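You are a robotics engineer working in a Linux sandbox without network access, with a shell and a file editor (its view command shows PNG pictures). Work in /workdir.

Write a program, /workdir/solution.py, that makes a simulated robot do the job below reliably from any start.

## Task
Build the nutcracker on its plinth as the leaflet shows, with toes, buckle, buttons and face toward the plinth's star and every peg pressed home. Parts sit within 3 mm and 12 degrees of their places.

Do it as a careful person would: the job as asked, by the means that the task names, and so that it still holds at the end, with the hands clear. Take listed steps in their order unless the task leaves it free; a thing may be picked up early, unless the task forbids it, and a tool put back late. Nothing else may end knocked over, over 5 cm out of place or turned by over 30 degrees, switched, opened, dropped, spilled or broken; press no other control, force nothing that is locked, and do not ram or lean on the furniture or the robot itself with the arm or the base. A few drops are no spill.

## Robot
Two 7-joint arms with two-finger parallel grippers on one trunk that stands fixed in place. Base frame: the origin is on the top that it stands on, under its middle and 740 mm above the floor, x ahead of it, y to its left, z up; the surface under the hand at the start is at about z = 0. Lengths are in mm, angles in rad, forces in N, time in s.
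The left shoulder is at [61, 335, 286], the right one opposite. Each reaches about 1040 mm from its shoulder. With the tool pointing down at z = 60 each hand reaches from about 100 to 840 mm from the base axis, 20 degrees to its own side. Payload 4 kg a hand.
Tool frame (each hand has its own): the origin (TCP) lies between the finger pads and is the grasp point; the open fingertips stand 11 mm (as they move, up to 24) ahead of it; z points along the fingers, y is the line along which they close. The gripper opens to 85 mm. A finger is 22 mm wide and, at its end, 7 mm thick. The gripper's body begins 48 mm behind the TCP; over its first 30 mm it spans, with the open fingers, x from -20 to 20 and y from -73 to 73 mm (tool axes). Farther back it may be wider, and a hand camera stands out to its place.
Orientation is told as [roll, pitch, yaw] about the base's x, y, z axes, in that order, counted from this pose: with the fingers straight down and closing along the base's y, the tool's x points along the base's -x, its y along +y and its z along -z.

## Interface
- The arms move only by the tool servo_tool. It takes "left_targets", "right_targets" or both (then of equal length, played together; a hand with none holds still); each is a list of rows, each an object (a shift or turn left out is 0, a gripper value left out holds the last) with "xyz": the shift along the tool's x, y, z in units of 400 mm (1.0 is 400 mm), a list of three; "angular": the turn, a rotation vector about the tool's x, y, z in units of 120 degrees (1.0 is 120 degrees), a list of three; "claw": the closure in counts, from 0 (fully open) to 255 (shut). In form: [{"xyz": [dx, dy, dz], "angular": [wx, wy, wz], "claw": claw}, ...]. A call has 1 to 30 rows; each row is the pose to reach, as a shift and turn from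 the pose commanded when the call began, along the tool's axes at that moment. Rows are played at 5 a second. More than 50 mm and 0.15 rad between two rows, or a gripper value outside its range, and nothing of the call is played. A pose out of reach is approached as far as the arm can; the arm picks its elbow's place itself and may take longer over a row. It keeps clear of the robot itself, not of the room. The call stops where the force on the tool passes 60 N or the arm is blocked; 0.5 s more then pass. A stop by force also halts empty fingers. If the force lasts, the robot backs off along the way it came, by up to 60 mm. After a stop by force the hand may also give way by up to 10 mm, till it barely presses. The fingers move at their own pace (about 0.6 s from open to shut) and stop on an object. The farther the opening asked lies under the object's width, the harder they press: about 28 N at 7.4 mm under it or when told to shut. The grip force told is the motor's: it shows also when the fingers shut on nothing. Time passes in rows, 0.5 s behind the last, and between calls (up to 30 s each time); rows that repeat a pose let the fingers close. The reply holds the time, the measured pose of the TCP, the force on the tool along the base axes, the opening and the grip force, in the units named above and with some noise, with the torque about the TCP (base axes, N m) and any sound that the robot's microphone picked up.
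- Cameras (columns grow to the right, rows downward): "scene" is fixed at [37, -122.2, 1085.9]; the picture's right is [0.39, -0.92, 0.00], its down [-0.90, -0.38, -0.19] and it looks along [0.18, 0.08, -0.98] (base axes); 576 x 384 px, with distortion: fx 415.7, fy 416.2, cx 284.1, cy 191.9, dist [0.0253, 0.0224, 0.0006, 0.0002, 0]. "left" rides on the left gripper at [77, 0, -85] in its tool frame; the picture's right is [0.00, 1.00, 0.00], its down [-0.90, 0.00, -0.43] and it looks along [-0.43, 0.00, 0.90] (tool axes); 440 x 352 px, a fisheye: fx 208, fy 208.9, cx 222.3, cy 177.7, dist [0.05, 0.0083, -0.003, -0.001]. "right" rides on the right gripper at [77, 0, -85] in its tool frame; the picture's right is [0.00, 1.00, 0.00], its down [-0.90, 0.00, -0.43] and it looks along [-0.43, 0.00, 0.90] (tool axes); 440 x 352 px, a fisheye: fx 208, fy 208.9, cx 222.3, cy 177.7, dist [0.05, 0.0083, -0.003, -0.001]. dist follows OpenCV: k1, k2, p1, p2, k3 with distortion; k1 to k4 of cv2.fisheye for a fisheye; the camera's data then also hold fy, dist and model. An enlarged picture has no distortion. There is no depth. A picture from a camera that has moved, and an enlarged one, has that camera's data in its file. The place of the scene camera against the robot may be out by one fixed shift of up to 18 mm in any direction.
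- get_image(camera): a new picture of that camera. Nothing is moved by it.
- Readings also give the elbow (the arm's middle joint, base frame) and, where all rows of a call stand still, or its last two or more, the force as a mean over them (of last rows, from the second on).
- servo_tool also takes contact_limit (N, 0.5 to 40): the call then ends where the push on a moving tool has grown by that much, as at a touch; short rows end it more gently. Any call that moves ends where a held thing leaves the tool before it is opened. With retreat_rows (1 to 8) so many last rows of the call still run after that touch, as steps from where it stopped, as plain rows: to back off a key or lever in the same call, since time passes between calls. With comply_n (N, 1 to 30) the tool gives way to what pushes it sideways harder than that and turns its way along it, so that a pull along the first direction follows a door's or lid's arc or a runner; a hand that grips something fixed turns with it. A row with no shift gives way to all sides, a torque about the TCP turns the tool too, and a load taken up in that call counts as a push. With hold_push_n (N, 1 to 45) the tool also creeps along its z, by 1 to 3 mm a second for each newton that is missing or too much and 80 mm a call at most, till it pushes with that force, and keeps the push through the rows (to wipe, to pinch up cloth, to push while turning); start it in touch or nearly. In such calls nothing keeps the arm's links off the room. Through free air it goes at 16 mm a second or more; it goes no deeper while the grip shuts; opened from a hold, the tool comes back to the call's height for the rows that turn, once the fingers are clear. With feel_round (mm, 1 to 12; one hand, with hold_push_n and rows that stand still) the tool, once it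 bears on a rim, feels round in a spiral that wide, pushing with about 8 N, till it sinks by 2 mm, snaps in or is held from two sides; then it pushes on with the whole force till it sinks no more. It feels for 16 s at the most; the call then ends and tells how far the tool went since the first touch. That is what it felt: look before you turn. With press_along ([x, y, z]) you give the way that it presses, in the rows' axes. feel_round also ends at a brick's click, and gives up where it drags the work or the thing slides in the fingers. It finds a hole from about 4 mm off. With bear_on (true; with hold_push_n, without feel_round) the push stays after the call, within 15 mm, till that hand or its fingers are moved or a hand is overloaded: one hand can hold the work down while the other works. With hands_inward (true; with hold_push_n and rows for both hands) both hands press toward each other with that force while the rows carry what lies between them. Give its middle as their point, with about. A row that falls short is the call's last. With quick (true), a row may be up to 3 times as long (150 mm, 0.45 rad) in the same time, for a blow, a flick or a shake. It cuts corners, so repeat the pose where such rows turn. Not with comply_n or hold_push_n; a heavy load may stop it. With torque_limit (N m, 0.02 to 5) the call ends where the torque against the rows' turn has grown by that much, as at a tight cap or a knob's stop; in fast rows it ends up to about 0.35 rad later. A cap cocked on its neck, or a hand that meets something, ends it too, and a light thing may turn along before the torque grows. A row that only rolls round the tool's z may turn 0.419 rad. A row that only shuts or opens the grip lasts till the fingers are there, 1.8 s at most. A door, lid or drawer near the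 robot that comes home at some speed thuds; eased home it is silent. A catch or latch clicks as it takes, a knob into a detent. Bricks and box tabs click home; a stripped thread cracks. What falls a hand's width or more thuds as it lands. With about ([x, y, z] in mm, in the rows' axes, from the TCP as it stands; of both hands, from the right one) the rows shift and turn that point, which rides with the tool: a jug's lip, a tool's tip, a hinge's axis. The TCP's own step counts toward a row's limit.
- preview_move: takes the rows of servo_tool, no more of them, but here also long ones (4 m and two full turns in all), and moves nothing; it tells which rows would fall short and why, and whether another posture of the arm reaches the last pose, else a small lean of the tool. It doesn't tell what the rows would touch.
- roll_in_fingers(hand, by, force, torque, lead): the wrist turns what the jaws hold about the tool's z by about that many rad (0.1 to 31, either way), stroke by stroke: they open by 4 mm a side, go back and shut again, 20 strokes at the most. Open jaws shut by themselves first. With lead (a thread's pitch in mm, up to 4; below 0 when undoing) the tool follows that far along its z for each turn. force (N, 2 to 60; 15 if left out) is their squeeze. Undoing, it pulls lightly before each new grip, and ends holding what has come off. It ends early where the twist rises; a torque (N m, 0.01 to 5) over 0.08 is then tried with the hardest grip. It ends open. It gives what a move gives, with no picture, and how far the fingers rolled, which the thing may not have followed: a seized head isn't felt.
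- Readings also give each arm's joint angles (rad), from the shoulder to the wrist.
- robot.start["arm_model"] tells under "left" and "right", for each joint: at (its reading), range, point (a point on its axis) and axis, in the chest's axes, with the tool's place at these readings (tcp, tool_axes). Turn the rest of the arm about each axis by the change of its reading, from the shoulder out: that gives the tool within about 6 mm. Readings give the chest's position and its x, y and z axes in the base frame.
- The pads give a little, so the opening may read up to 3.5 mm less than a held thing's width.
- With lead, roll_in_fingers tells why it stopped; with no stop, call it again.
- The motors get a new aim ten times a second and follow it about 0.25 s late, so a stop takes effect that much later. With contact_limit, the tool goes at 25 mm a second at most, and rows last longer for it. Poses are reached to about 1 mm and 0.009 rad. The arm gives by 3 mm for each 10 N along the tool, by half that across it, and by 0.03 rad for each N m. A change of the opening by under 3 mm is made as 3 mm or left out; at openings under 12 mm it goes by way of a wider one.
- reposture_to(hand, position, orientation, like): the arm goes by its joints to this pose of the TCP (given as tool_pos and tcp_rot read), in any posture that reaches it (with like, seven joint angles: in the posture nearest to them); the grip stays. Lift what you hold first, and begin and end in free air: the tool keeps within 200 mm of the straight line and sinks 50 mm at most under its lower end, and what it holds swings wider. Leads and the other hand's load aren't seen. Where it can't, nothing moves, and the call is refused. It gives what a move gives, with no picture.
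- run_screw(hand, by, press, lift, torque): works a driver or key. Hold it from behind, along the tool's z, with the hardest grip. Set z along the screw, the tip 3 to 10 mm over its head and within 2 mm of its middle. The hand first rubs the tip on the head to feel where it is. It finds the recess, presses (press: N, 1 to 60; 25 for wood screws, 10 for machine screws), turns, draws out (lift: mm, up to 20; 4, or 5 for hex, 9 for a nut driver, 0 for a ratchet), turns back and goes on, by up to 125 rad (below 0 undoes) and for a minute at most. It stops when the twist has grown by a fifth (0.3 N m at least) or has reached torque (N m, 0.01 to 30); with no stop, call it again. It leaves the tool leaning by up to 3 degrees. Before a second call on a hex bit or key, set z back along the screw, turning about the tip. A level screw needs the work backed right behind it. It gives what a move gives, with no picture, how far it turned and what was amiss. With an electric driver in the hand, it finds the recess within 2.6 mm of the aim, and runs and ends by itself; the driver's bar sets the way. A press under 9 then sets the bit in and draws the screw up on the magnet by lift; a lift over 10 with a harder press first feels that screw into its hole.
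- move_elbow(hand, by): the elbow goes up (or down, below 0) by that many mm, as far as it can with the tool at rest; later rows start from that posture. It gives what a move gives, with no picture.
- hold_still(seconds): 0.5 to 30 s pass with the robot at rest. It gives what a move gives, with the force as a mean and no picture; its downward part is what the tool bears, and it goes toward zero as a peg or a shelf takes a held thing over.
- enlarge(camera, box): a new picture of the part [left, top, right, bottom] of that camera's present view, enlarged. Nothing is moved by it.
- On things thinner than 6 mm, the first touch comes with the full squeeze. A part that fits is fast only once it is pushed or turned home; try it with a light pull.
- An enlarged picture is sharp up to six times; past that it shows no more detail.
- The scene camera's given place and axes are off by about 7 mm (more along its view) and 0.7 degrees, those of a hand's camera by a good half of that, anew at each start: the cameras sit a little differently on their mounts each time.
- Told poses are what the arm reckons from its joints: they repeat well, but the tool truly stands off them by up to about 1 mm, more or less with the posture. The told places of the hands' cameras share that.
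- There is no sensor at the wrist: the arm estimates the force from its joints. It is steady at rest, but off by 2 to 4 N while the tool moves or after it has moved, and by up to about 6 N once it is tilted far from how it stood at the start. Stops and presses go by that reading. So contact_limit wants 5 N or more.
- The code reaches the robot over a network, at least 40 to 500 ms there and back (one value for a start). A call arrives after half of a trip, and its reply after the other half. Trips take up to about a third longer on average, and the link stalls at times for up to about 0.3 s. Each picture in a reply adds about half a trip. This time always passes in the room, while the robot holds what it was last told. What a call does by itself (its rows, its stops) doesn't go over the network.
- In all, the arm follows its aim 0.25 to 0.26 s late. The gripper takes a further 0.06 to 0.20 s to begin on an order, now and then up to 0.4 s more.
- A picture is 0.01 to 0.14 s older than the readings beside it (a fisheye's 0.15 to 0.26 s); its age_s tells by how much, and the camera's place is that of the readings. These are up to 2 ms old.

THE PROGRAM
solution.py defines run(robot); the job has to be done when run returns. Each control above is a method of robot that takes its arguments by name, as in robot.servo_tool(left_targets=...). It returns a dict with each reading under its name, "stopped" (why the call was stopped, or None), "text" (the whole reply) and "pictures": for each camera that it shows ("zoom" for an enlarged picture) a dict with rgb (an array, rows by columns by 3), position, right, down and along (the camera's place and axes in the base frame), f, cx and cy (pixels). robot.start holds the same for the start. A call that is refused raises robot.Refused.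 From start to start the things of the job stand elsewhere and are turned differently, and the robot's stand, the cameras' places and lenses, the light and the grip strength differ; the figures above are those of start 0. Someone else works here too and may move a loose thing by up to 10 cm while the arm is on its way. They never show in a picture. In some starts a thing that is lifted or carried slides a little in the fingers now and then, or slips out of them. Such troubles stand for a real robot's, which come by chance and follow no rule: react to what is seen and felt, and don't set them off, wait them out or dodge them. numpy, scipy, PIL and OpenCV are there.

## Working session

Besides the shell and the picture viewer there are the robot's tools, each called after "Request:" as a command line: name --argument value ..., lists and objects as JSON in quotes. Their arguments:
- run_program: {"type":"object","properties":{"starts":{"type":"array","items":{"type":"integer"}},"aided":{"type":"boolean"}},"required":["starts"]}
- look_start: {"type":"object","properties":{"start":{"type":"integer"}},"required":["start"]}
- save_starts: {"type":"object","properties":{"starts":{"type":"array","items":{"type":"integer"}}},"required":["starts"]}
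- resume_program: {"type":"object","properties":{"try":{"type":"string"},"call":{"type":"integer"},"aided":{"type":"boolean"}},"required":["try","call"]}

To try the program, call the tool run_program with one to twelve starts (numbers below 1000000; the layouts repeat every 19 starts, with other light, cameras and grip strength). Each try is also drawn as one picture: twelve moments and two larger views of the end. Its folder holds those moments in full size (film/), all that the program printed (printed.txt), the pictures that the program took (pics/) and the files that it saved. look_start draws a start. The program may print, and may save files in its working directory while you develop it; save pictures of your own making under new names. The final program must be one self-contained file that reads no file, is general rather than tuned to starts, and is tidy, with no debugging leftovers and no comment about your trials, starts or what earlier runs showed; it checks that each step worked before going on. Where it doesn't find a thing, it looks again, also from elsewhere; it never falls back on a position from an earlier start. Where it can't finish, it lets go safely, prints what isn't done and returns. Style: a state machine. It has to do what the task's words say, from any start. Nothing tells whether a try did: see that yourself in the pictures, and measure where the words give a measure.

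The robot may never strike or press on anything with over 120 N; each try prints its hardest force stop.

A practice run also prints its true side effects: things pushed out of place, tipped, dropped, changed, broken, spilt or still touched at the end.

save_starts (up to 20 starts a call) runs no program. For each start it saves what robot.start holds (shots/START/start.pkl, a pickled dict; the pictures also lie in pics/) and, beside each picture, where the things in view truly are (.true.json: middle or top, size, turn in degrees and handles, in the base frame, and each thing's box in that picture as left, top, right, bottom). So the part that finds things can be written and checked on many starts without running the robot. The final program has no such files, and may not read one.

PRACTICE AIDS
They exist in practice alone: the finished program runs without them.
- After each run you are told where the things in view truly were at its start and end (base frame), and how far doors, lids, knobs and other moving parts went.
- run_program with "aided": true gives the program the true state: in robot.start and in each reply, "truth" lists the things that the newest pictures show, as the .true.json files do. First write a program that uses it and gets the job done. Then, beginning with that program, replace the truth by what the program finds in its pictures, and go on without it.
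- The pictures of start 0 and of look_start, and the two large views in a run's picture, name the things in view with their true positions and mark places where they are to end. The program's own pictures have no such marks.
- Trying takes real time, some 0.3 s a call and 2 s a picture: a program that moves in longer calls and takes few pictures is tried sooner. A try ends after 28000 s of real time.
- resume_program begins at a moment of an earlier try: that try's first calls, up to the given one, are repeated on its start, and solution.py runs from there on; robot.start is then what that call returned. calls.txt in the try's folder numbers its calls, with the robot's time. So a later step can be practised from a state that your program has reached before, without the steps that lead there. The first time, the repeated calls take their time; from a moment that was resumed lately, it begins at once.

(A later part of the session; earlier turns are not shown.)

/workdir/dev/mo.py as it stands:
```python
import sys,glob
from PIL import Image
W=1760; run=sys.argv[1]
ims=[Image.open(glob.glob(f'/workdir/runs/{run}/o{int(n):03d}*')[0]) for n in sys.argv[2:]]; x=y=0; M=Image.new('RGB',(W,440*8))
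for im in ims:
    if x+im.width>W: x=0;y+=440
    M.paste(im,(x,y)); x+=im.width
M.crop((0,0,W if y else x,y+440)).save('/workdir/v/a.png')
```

```bash
cd /workdir/runs; sed -n '3p;7p' 013_start2/log.txt; for s in 0 1 3 5 6; do sed -n 3p 013_start$s/log.txt; done; python3 ../dev/mo.py 013_start2 1 2 3
```

```text
   first leg [ 40.5 463.4  11.4] tilt 88; second leg [211.8 384.2  46.3] tilt 0; drum [ 213.  -209.8   22.4] tilt 2; waist [276.6 378.4  28. ] tilt 4; coat [326.6 280.4  34.6] tilt 1; straight arm None; bent arm [ 324.8 -145.9   54.9] tilt 1; head [353.4 552.7  20. ] tilt 89; hat [ 133.8 -171.5   19.2] tilt 93; plume [470.6 323.5   7.3] tilt 92; staff None
   first leg [208.8 384.6  45.9] tilt 1; second leg [ 35.3 464.1  10.4] tilt 86; drum [ 214.9 -209.3   21.6] tilt 3; waist [276.4 380.1  29. ] tilt 6; coat [328.4 280.9  34.2] tilt 0; straight arm [ 335.8 -212.5   48.4] tilt 1; bent arm [ 325.1 -144.9   54.2] tilt 1; head [350.5 555.   16.5] tilt 89; hat [ 123.3 -167.8   19.4] tilt 83; plume [ 144.  -276.7    6. ] tilt 86; staff [ 328.8 -320.3   95.7] tilt 1
   first leg [194.2 390.   15.5] tilt 89; second leg [313.  269.9  46.1] tilt 1; drum [ 316.5 -314.1   22.2] tilt 2; waist [348.5 179.9  26.7] tilt 1; coat [417.6 157.3  33.8] tilt 1; straight arm [ 436.8 -307.1   48.8] tilt 1; bent arm [ 418.2 -240.1   53.8] tilt 1; head [ 601.3 -192.3   20.2] tilt 108; hat [ 151.5 -187.4   18.8] tilt 92; plume [ 213.8 -326.1    6.7] tilt 88; staff [ 443.8 -415.7   96.6] tilt 0
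   first leg [193.4 407.   15.7] tilt 95; second leg [309.8 288.7  45.6] tilt 1; drum [ 315.1 -307.1   20.4] tilt 2; waist [395.  265.3  30.3] tilt 8; coat [426.4 183.9  34.5] tilt 1; straight arm [ 435.6 -309.2   50.2] tilt 0; bent arm [ 420.4 -240.3   53.7] tilt 2; head [ 604.9 -133.7   15.5] tilt 91; hat [ 200.8 -237.    19.1] tilt 83; plume [ 222.8 -331.3    7.9] tilt 90; staff [ 434.5 -417.1   97.4] tilt 1
   first leg [304.5 280.1  47.2] tilt 1; second leg [306.3 341.3  52.5] tilt 10; drum [ 169.1 -333.7   17.9] tilt 6; waist [297.9 190.1  30.1] tilt 5; coat [429.8 184.6  36. ] tilt 0; straight arm [ 444.9 -298.    48. ] tilt 1; bent arm [ 424.8 -231.1   55.7] tilt 0; head [443.2  64.8  21.9] tilt 95; hat [ 209.8 -180.7   22.5] tilt 91; plume [ 245. -366.   10.] tilt 90; staff [ 448.5 -408.7   96.3] tilt 1
   first leg [193.9 352.1  17. ] tilt 91; second leg [258.2 385.5  46.4] tilt 1; drum [ 265.4 -210.7   22.4] tilt 2; waist [215.6 286.2  28.5] tilt 4; coat [375.2 282.6  34. ] tilt 1; straight arm [ 385.  -208.2   49.1] tilt 1; bent arm [ 372.1 -141.1   54.6] tilt 1; head [472.7 464.5  19.6] tilt 87; hat [164.8 -82.1  17.5] tilt 87; plume [ 177.5 -240.9    7.5] tilt 90; staff [ 385.3 -312.7   95. ] tilt 1
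   first leg [219.9 337.1  10.2] tilt 88; second leg [266.8 232.2  45.2] tilt 1; drum [ 614.  -280.9   17.7] tilt 42; waist [281.3 162.4  26.3] tilt 0; coat [379.2 125.2  32.7] tilt 1; straight arm [ 409.6 -357.3   47.7] tilt 2; bent arm [ 397.5 -290.8   53.7] tilt 0; head [ 542.8 -282.    21.6] tilt 84; hat [ 161.6 -325.1   18.5] tilt 89; plume [ 524.2 -289.7    9.3] tilt 122; staff [ 415.6 -460.5   94.8] tilt 1
```

View /workdir/v/a.png

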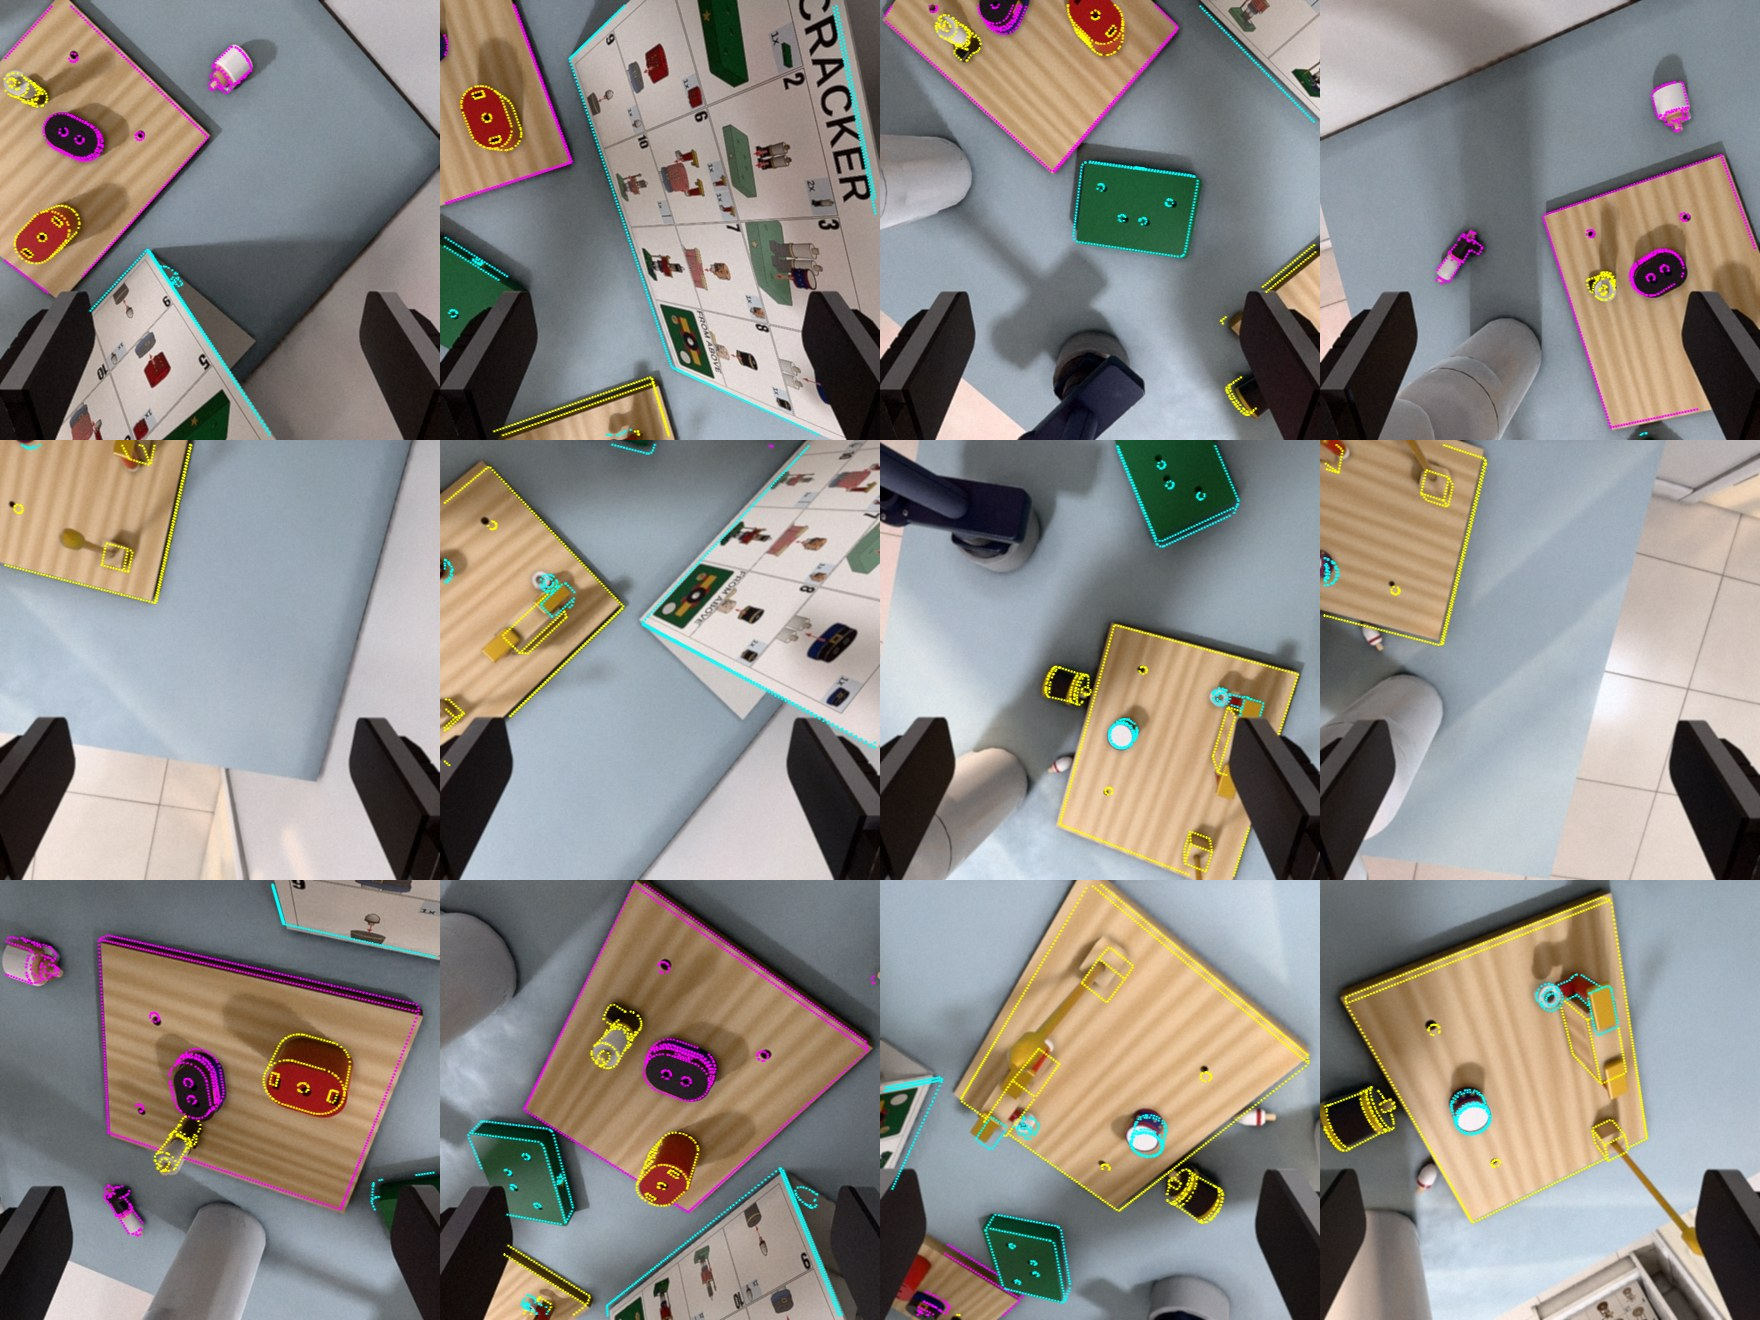

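```bash
cd /workdir; wc -l dev/p*.py dev/hooks.py
```

```text
    80 dev/p0_head.py
   135 dev/p1_solid.py
   120 dev/p1b_parts.py
    30 dev/p1c_tones.py
   156 dev/p2_view.py
    77 dev/p2b_fit.py
   110 dev/p2c_search.py
   179 dev/p3_robot.py
   271 dev/p4_arm.py
   276 dev/p5_room.py
   278 dev/p6_plan.py
   405 dev/p7_job.py
   105 dev/hooks.py
  2222 total
```

```bash
cd /workdir/dev; cat p0_head.py p1_solid.py p1b_parts.py p1c_tones.py
```

```text
"""Builds the wooden nutcracker on its plinth with two arms and their hand cameras."""
import collections
import contextlib
import copy
import functools
import itertools

import cv2
import numpy as np
from scipy.sparse.csgraph import dijkstra
from scipy.spatial import ConvexHull
from scipy.spatial.transform import Rotation

HANDS = ("left", "right")
UP = np.array([0.0, 0.0, 1.0])


# ---------------------------------------------------------------- rigid transforms

def unit(v):
    v = np.asarray(v, float)
    return v / (np.linalg.norm(v, axis=-1, keepdims=True) + 1e-12)


def turn(rotvec):
    return Rotation.from_rotvec(np.reshape(rotvec, (-1, 3))).as_matrix().reshape(np.shape(rotvec) + (3,))


def turn_about(axis, degrees):
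    return turn(np.multiply.outer(np.radians(degrees), np.eye(3)["xyz".index(axis)]))


def rotvec_of(rot):
    return Rotation.from_matrix(rot.reshape(-1, 3, 3)).as_rotvec().reshape(rot.shape[:-1])


def pose_of(place=(0, 0, 0), rot=np.eye(3)):
    """A 4 x 4 pose, or a stack of them."""
    place, rot = np.asarray(place, float), np.asarray(rot, float)
    pose = np.zeros(np.broadcast_shapes(place.shape[:-1], rot.shape[:-2]) + (4, 4))
    pose[..., :3, :3], pose[..., :3, 3], pose[..., 3, 3] = rot, place, 1
    return pose


def inverse(pose):
    rot = np.swapaxes(pose[..., :3, :3], -1, -2)
    return pose_of(-(rot @ pose[..., :3, 3:])[..., 0], rot)


def carry(pose, points):
    return np.asarray(points, float) @ np.swapaxes(pose[..., :3, :3], -1, -2) + (
        pose[..., None, :3, 3] if np.ndim(points) > 1 else pose[..., :3, 3])


def shifted(pose, by):
    return pose_of(pose[..., :3, 3] + by, pose[..., :3, :3])


def nudged(pose, twist, pivot):
    """The pose, shifted and turned about a pivot, all in the base frame."""
    rot = turn(twist[..., 3:])
    place = (rot @ (pose[..., :3, 3] - pivot)[..., None])[..., 0] + pivot + twist[..., :3]
    return pose_of(place, rot @ pose[..., :3, :3])


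def degrees_between(a, b):
    return np.degrees(np.arccos(np.clip(np.sum(unit(a) * unit(b), -1), -1, 1)))


def gap_between(a, b):
    """Distance (mm) and angle (degrees) between two poses."""
    return (np.linalg.norm(a[:3, 3] - b[:3, 3]),
            np.degrees(np.linalg.norm(rotvec_of(a[:3, :3].T @ b[:3, :3]))))



def spun_like(pose, other):
    """The pose, spun about its own z axis to be as like the other as it can."""
    rot = pose[:3, :3].T @ other[:3, :3]
    return pose @ pose_of(rot=turn_about("z", np.degrees(np.arctan2(rot[1, 0] - rot[0, 1], rot[0, 0] + rot[1, 1]))))

# ---------------------------------------------------------------- shapes

PAINTS = ("table", "wood", "green", "red", "blue", "gold", "white", "black", "skin", "hole", "hand", "paper")
PAINT = {name: index for index, name in enumerate(PAINTS)}
NOTHING = len(PAINTS)


class Solid:
    """The convex hull of some points, in one paint."""

    def __init__(self, points, paint):
        points = np.unique(np.round(np.asarray(points, float), 6), axis=0)
        hull = ConvexHull(points)
        self.paint, self.volume = PAINT[paint], hull.volume
        self.corners = points[hull.vertices]
        self.triangles, self.triangle_normals = points[hull.simplices], hull.equations[:, :3]
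        _, first = np.unique(np.round(hull.equations, 4) + 0.0, axis=0, return_index=True)
        self.planes = hull.equations[first]
        self.centre = (points.min(0) + points.max(0)) / 2
        self.radius = np.linalg.norm(points - self.centre, axis=1).max() + 1e-3
        face, corner = np.nonzero(hull.neighbors > np.arange(len(hull.simplices))[:, None])
        normals = hull.equations[np.stack([face, hull.neighbors[face, corner]], 1), :3]
        ends = points[hull.simplices[face[:, None], (corner[:, None] + [1, 2]) % 3]]
        bent = np.sum(normals[:, 0] * normals[:, 1], 1) < 0.9999
        self.edges, self.edge_normals = ends[bent], normals[bent]


def outline(radius, half=(0, 0), at=(0, 0), sides=32):
    """A circle, or a rectangle of that half size grown by the radius."""
    angle = (np.arange(sides) + 0.5) * 2 * np.pi / sides
    way = np.stack([np.cos(angle), np.sin(angle)], 1)
    grow = 1 / np.cos(np.pi / sides) if any(half) else 1 + (np.pi / sides) ** 2 / 3
    return way * radius * grow + np.sign(way) * half + at


def loft(paint, *rings, half=(0, 0), at=(0, 0), sides=32):
    """A convex upright body through (height, radius) rings."""
    return Solid([(x, y, z) for z, r in rings for x, y in outline(r, half, at, sides)], paint)


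def block(paint, xs, ys, zs, rounding=0.0):
    low, high = np.array([xs, ys, zs], float).T
    if not rounding:
        return Solid(list(itertools.product(xs, ys, zs)), paint)
    ways = unit([w for w in itertools.product((-1, -1e-6, 1e-6, 1), repeat=3) if max(np.abs(w)) == 1])
    return Solid(np.where(ways > 0, high - rounding, low + rounding) + np.round(ways, 4) * rounding, paint)


def stud(paint, at, radii):
    ways = unit([w for w in itertools.product((-1, 0, 1), repeat=3) if any(w)])
    return Solid(np.add(at, ways * radii * 1.04), paint)


def peg(root, tip, radius=4.0, at=(0, 0)):
    return loft("wood", (root, radius), (tip + np.sign(root - tip) * 1.2, radius), (tip, radius - 0.9),
                at=at, sides=20)


def hole(z, radius=4.1, at=(0, 0)):
    return loft("hole", (z - 0.03, radius), (z + 0.03, radius), at=at, sides=20)


def bulk(xs, ys, zs, rounding=0.0):
    """A box with rounded upright edges, as far as keeping clear of a thing goes."""
    spans = np.array([xs, ys, zs], float)
    return spans.mean(1), np.ptp(spans, axis=1) / 2, rounding


def barrel(radius, zs, at=(0, 0)):
    return bulk((at[0] - radius, at[0] + radius), (at[1] - radius, at[1] + radius), zs, radius)


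class Shape:
    """A rigid thing: solids for how it looks, bulks for the room that it takes."""

    def __init__(self, solids, bulks=None):
        self.solids = solids
        self.bulks = bulks or [bulk(*np.transpose([s.corners.min(0), s.corners.max(0)])) for s in solids]
        self.corners = np.concatenate([s.corners for s in solids])
        self.centre = (self.corners.min(0) + self.corners.max(0)) / 2
        self.radius = np.linalg.norm(self.corners - self.centre, axis=1).max()
        self.edges = np.concatenate([s.edges for s in solids])
        self.edge_normals = np.concatenate([s.edge_normals for s in solids])
        self.sharp = np.sum(self.edge_normals[:, 0] * self.edge_normals[:, 1], 1) < 0.6
        self._skins = {}

    def joined(self, other, shift):
        """This shape with another one fixed to it."""
        return Shape(self.solids + [Solid(s.corners + shift, PAINTS[s.paint]) for s in other.solids],
                     self.bulks + [(centre + shift, half, rounding) for centre, half, rounding in other.bulks])

    def cast(self, origin, rays):
        """Distance, paint and normal of what unit rays from one origin meet first."""
        depth, paint = np.full(len(rays), np.inf), np.full(len(rays), NOTHING)
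        normal = np.zeros((len(rays), 3))
        for solid in self.solids:
            to = solid.centre - origin
            near = np.nonzero(to @ to - (rays @ to) ** 2 < solid.radius ** 2)[0]
            if not len(near):
                continue
            slope = rays[near] @ solid.planes[:, :3].T
            reach = -(solid.planes[:, :3] @ origin + solid.planes[:, 3]) / np.where(slope == 0, 1e-12, slope)
            entries = np.where(slope < 0, reach, -np.inf)
            face = entries.argmax(1)
            entry = entries[np.arange(len(near)), face]
            hit = (entry > 0) & (entry < np.where(slope >= 0, reach, np.inf).min(1)) & (entry < depth[near])
            near = near[hit]
            depth[near], paint[near], normal[near] = entry[hit], solid.paint, solid.planes[face[hit], :3]
        return depth, paint, normal

    def distance(self, points):
        """About how far points lie outside (below 0: inside)."""
        return np.min([(points @ s.planes[:, :3].T + s.planes[:, 3]).max(-1) for s in self.solids], 0)

    def skin(self, count):
        """About so many points spread over the outside: places, normals, paints and the area of each."""
        if count not in self._skins:
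            random = np.random.default_rng(0)
            triangles = np.concatenate([s.triangles for s in self.solids])
            normals = np.concatenate([s.triangle_normals for s in self.solids])
            paints = np.concatenate([[s.paint] * len(s.triangles) for s in self.solids])
            areas = np.linalg.norm(np.cross(*np.moveaxis(triangles[:, 1:] - triangles[:, :1], 1, 0)), axis=1) / 2
            drawn = count * 8
            pick = np.searchsorted(np.cumsum(areas), (np.arange(drawn) + 0.5) / drawn * areas.sum())
            points = np.einsum("nk,nkd->nd", random.dirichlet((1, 1, 1), drawn), triangles[pick])
            outer = np.nonzero(self.distance(points + normals[pick] * 0.02) > 0)[0]
            chosen, apart = [], np.full(len(outer), np.inf)
            for _ in range(count):
                chosen.append(outer[apart.argmax()])
                apart = np.minimum(apart, np.sum((points[outer] - points[chosen[-1]]) ** 2, 1))
            self._skins[count] = (points[chosen], normals[pick[chosen]], paints[pick[chosen]],
                                  areas.sum() * len(outer) / drawn / count)
        return self._skins[count]


def mirrored(solids):
    return [Solid(s.corners * [-1, 1, 1], PAINTS[s.paint]) for s in solids]


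def plinth_solids():
    rays = [Solid([(r * np.sin(a + da), y, 12 + r * np.cos(a + da)) for y in (-50, -50.8)
                   for r, da in ((0, 0), (3.3, -np.pi / 5), (8, 0), (3.3, np.pi / 5))], "gold")
            for a in np.arange(5) * 2 * np.pi / 5]
    holes = [hole(24, at=at) for at in PLINTH_HOLES]
    return [loft("green", (0, 7), (24, 7), half=(63, 43), sides=16)] + holes + rays


def leg_solids():
    return [peg(0, -10), loft("black", (0, 10.4), (8, 10.4), (12.8, 9.4)), loft("black", (12.8, 9.4), (29, 10.8)),
            loft("gold", (29, 11.15), (33, 11.15)), loft("white", (33, 9.45), (62, 11)), peg(62, 72),
            block("black", (-7.9, 7.9), (-22, 0), (0, 10), 3.2)]


def waist_solids():
    return [loft("blue", (0, 21), (11, 21), half=(10, 0)), loft("blue", (11, 20), (15, 20), half=(10, 0)),
            loft("black", (15, 19), (26, 19), half=(10, 0)), block("gold", (-7, 7), (-20, -18), (15.7, 25.3)),
            block("black", (-4.5, 4.5), (-20.1, -18), (18, 23)),
            hole(0, at=(-13, 0)), hole(0, at=(13, 0)), hole(26, at=(-9, 0)), hole(26, at=(9, 0))]


def coat_solids():
    half = [peg(0, -10, at=(9, 0)), block("hole", (20.4, 25.6), (-5.1, 5.1), (47.97, 48.03))]
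    half += [stud("gold", (10, -20, z), (2.5, 1.5, 2.5)) for z in (10, 22, 34)]
    braids = [block("white", (-8, 8), (-20.5, -19), (z - 0.8, z + 0.8)) for z in (10, 22, 34)]
    return [loft("red", (0, 20), (48, 20), half=(11, 0)), hole(48)] + half + mirrored(half) + braids


def head_solids():
    hair = [(r * np.cos(a), r * np.sin(a), z) for z, r in ((10, 16.7), (12, 17.9), (39, 17.9), (39.9, 16.9))
            for a in np.radians(np.linspace(-16, 196, 21))]
    half = [stud("white", (7.2, -15, 31), (3, 2, 3.3)), stud("black", (7.2, -16.5, 31), (1.9, 1, 1.9)),
            Solid([(11, -16, 23.3), (8, -16, 19.8), (11, -13, 23.3), (8, -14, 19.8), (0, -18, 23), (0, -18, 20)],
                  "black")]
    return [peg(0, -10), loft("skin", (0, 10), (10, 10)), loft("skin", (10, 15), (11.7, 17), (40, 17)), hole(40, 4.2),
            Solid(hair, "white"), block("white", (-7, 7), (-18.5, -11), (2, 14), 1),
            block("red", (-7, 7), (-17.6, -14), (14.5, 19.6)), block("white", (-5.8, 5.8), (-17.9, -14), (15.2, 19)),
            Solid([(-2, -16, 23), (2, -16, 23), (0, -20.5, 23), (0, -16.5, 31)], "skin")] + half + mirrored(half)


def hat_solids():
    return [peg(0, -10), loft("black", (0, 19.4), (3, 19.4)), loft("black", (3, 18), (42, 20)),
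            loft("gold", (4, 18.9), (9, 18.9)), loft("gold", (37, 20.2), (41, 20.2)), hole(42, 3.3)]


def plume_solids():
    return [peg(0, -9, 3), loft("red", (3, 7.65), (7, 7.65), sides=20),
            loft("white", (0, 4.7), (3, 7.4), (10, 7.5), (16, 7.2), (22.5, 5.2), (27, 1.4), sides=20)]


def drum_solids():
    return [peg(0, -10), loft("red", (0.05, 15.25), (4, 15.25)), loft("blue", (0, 14.95), (26, 14.95)),
            loft("red", (22, 15.25), (25.95, 15.25)), loft("white", (25, 14.1), (26.2, 14.1))]


def shoulder_solids():
    tenon = [(x * (2.5 - cut), y * (5 - cut), z) for x in (-1, 1) for y in (-1, 1)
             for z, cut in ((0, 0), (-10.4, 0), (-11.5, 0.9))]
    return [block("gold", (-7, 27), (-9, 9), (0, 6), 1.9), Solid(tenon, "wood")]


def straight_arm_solids():
    limb = dict(at=(18, 0), sides=20)
    return shoulder_solids() + [
        loft("red", (0, 8.4), (-37, 7.1), **limb), loft("gold", (-37, 7.4), (-42, 7.4), **limb),
        loft("white", (-42, 5), (-45, 6.8), (-50, 6.8), (-54, 3.8), **limb)]


def bent_arm_solids():
    return mirrored(shoulder_solids() + [
        loft("red", (0, 8.4), (-42, 7), at=(18, 0), sides=20), block("red", (12.5, 23.5), (-18.4, 0), (-42, -31), 1.8),
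        loft("white", (-43, 9), (-31, 9), at=(18, -27), sides=20), hole(-31, 5.1, (18, -27))])


def staff_solids():
    return [loft("gold", (-12, 2.5), (-10.5, 3.45), (150, 3.45), sides=16),
            loft("gold", (150, 4.8), (153.5, 7), (163, 7), (174, 1.5), sides=16)]


def board_shape(holes, rack=()):
    return Shape([block("wood", (-135, 135), (-110, 110), (0, 15)), *(block("wood", *spans) for spans in rack),
                  *(hole(15, 4.5, at) for at in holes)],
                 [bulk((-135, 135), (-110, 110), (0, 15)), *(bulk(*spans) for spans in rack)])


def arm_bulks(side):
    return [bulk(np.multiply(side, (-7, 27)), (-9, 9), (0, 6)), bulk((-2.5, 2.5), (-5, 5), (-11.5, 0))]


PLINTH_HOLES = ((-13, 12), (13, 12), (44, -22), (-41, -15))
BODY_HOLES = ((-35, -60), (-95, -60), (-80, 50), (61, 50), (79, 50))
HEAD_HOLES = ((-90, -60), (-10, -60), (70, -60))
BODY_BOARD = board_shape(BODY_HOLES)
HEAD_BOARD = board_shape(HEAD_HOLES, (((-76, -14), (48, 72), (15, 73)), ((83, 107), (48, 72), (15, 45))))
LEAFLET = Shape([block("paper", (-210, 210), (0, 4), (0, 303))], [bulk((-218, 218), (-8, 165), (0, 311))])
LEAFLET_LEAN = turn_about("x", -29)
PLINTH = Shape(plinth_solids(), [bulk((-70, 70), (-50, 50), (0, 24), 7)])
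LEG = Shape(leg_solids(), [barrel(11.2, (0, 62)), barrel(4, (-10, 72)), bulk((-8, 8), (-22, 0), (0, 10), 3)])
DRUM = Shape(drum_solids(), [barrel(15.2, (0, 26)), barrel(4, (-10, 0))])
WAIST = Shape(waist_solids(), [bulk((-31, 31), (-21, 21), (0, 26), 21)])
COAT = Shape(coat_solids(), [bulk((-31, 31), (-20.5, 20.5), (0, 48), 20), bulk((-13, 13), (-4, 4), (-10, 0), 4)])
STRAIGHT_ARM = Shape(straight_arm_solids(), arm_bulks(1) + [barrel(8.4, (-54, 0), (18, 0))])
BENT_ARM = Shape(bent_arm_solids(), arm_bulks(-1) + [barrel(8.4, (-42, 0), (-18, 0)),
                                                     bulk((-27, -9), (-36, 0), (-43, -31), 9)])
HEAD = Shape(head_solids(), [barrel(18, (10, 40)), barrel(10, (0, 10)), barrel(4, (-10, 0)),
                             bulk((-7, 7), (-20, -10), (2, 31), 3)])
HAT = Shape(hat_solids(), [barrel(20.2, (0, 42)), barrel(4, (-10, 0))])
PLUME = Shape(plume_solids(), [barrel(7.6, (0, 20)), barrel(4, (-9, 27))])
STAFF = Shape(staff_solids(), [barrel(3.5, (-12, 150)), barrel(7, (150, 174))])
POLE = Shape([loft("hand", (0, 52), (105, 52), sides=12), block("hand", (-128, 82), (-30, 30), (80, 108)),
              Solid([(x - z / 5, y, 100 + z) for x, y in outline(26, at=(-10, 0), sides=8) for z in (0, 900)], "hand")],
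             [barrel(54, (0, 105)), bulk((-128, 84), (-32, 32), (78, 110)), bulk((-110, 20), (-28, 28), (100, 400)),
              bulk((-300, -40), (-28, 28), (400, 1000))])
ARM_BASE = Shape([loft("hand", (0, 52), (345, 52), sides=16)],
                 [barrel(52, (0, 345)), bulk((-66, 0), (-36, 36), (0, 110), 10)])


# ---------------------------------------------------------------- colours

# How each paint looks in light and shade, as Gaussians over (warmth, greenness, brightness):
# paint, weight, mean and the lower triangle of the covariance's Cholesky factor.
TONES = (
    ("table", 0.84, (-0.114, 0.017, 5.103), (0.021, 0.001, 0.009, -0.050, -0.023, 0.174)),
    ("table", 0.09, (-0.040, 0.026, 4.851), (0.042, 0.002, 0.010, -0.058, -0.016, 0.232)),
    ("table", 0.07, (-0.085, 0.033, 4.601), (0.033, -0.001, 0.016, 0.011, -0.118, 0.193)),
    ("wood", 0.86, (0.425, 0.045, 5.155), (0.068, 0.011, 0.012, -0.098, -0.026, 0.157)),
    ("wood", 0.12, (0.596, 0.090, 4.726), (0.090, 0.018, 0.016, -0.086, -0.047, 0.202)),
    ("green", 0.79, (-0.356, 0.615, 4.259), (0.123, -0.038, 0.055, 0.001, -0.044, 0.172)),
    ("green", 0.21, (-0.198, 0.294, 4.551), (0.149, -0.099, 0.110, 0.309, -0.207, 0.236)),
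    ("red", 0.40, (1.228, -0.598, 4.283), (0.350, -0.139, 0.091, -0.269, 0.026, 0.221)),
    ("red", 0.31, (1.587, -0.358, 4.243), (0.154, -0.039, 0.072, -0.065, 0.032, 0.184)),
    ("red", 0.29, (1.501, -0.155, 3.927), (0.188, -0.018, 0.097, -0.143, -0.019, 0.207)),
    ("blue", 0.67, (-0.863, -0.154, 4.014), (0.241, -0.061, 0.098, 0.032, 0.044, 0.282)),
    ("blue", 0.33, (-0.040, -0.196, 4.176), (0.380, 0.133, 0.132, 0.118, 0.237, 0.256)),
    ("gold", 0.79, (1.477, 0.480, 4.549), (0.160, 0.042, 0.046, -0.087, -0.040, 0.197)),
    ("gold", 0.13, (0.436, 0.100, 5.262), (0.186, 0.025, 0.041, -0.038, -0.029, 0.164)),
    ("gold", 0.08, (1.029, 0.308, 4.661), (0.171, 0.045, 0.060, -0.087, -0.095, 0.320)),
    ("white", 0.80, (0.055, -0.008, 5.340), (0.037, 0.001, 0.010, -0.058, -0.016, 0.168)),
    ("white", 0.14, (0.199, 0.006, 4.884), (0.077, 0.011, 0.013, -0.157, -0.033, 0.202)),
    ("white", 0.06, (-0.024, 0.015, 5.211), (0.038, -0.006, 0.013, -0.123, 0.012, 0.178)),
    ("black", 0.81, (0.042, -0.056, 3.863), (0.164, -0.017, 0.052, 0.017, -0.020, 0.279)),
    ("black", 0.19, (0.698, 0.097, 3.779), (0.192, 0.059, 0.049, 0.059, 0.043, 0.206)),
    ("skin", 0.92, (0.506, -0.036, 5.136), (0.072, 0.003, 0.017, -0.068, -0.032, 0.177)),
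    ("skin", 0.08, (0.653, 0.002, 4.713), (0.084, 0.009, 0.021, -0.039, -0.008, 0.173)),
)
```

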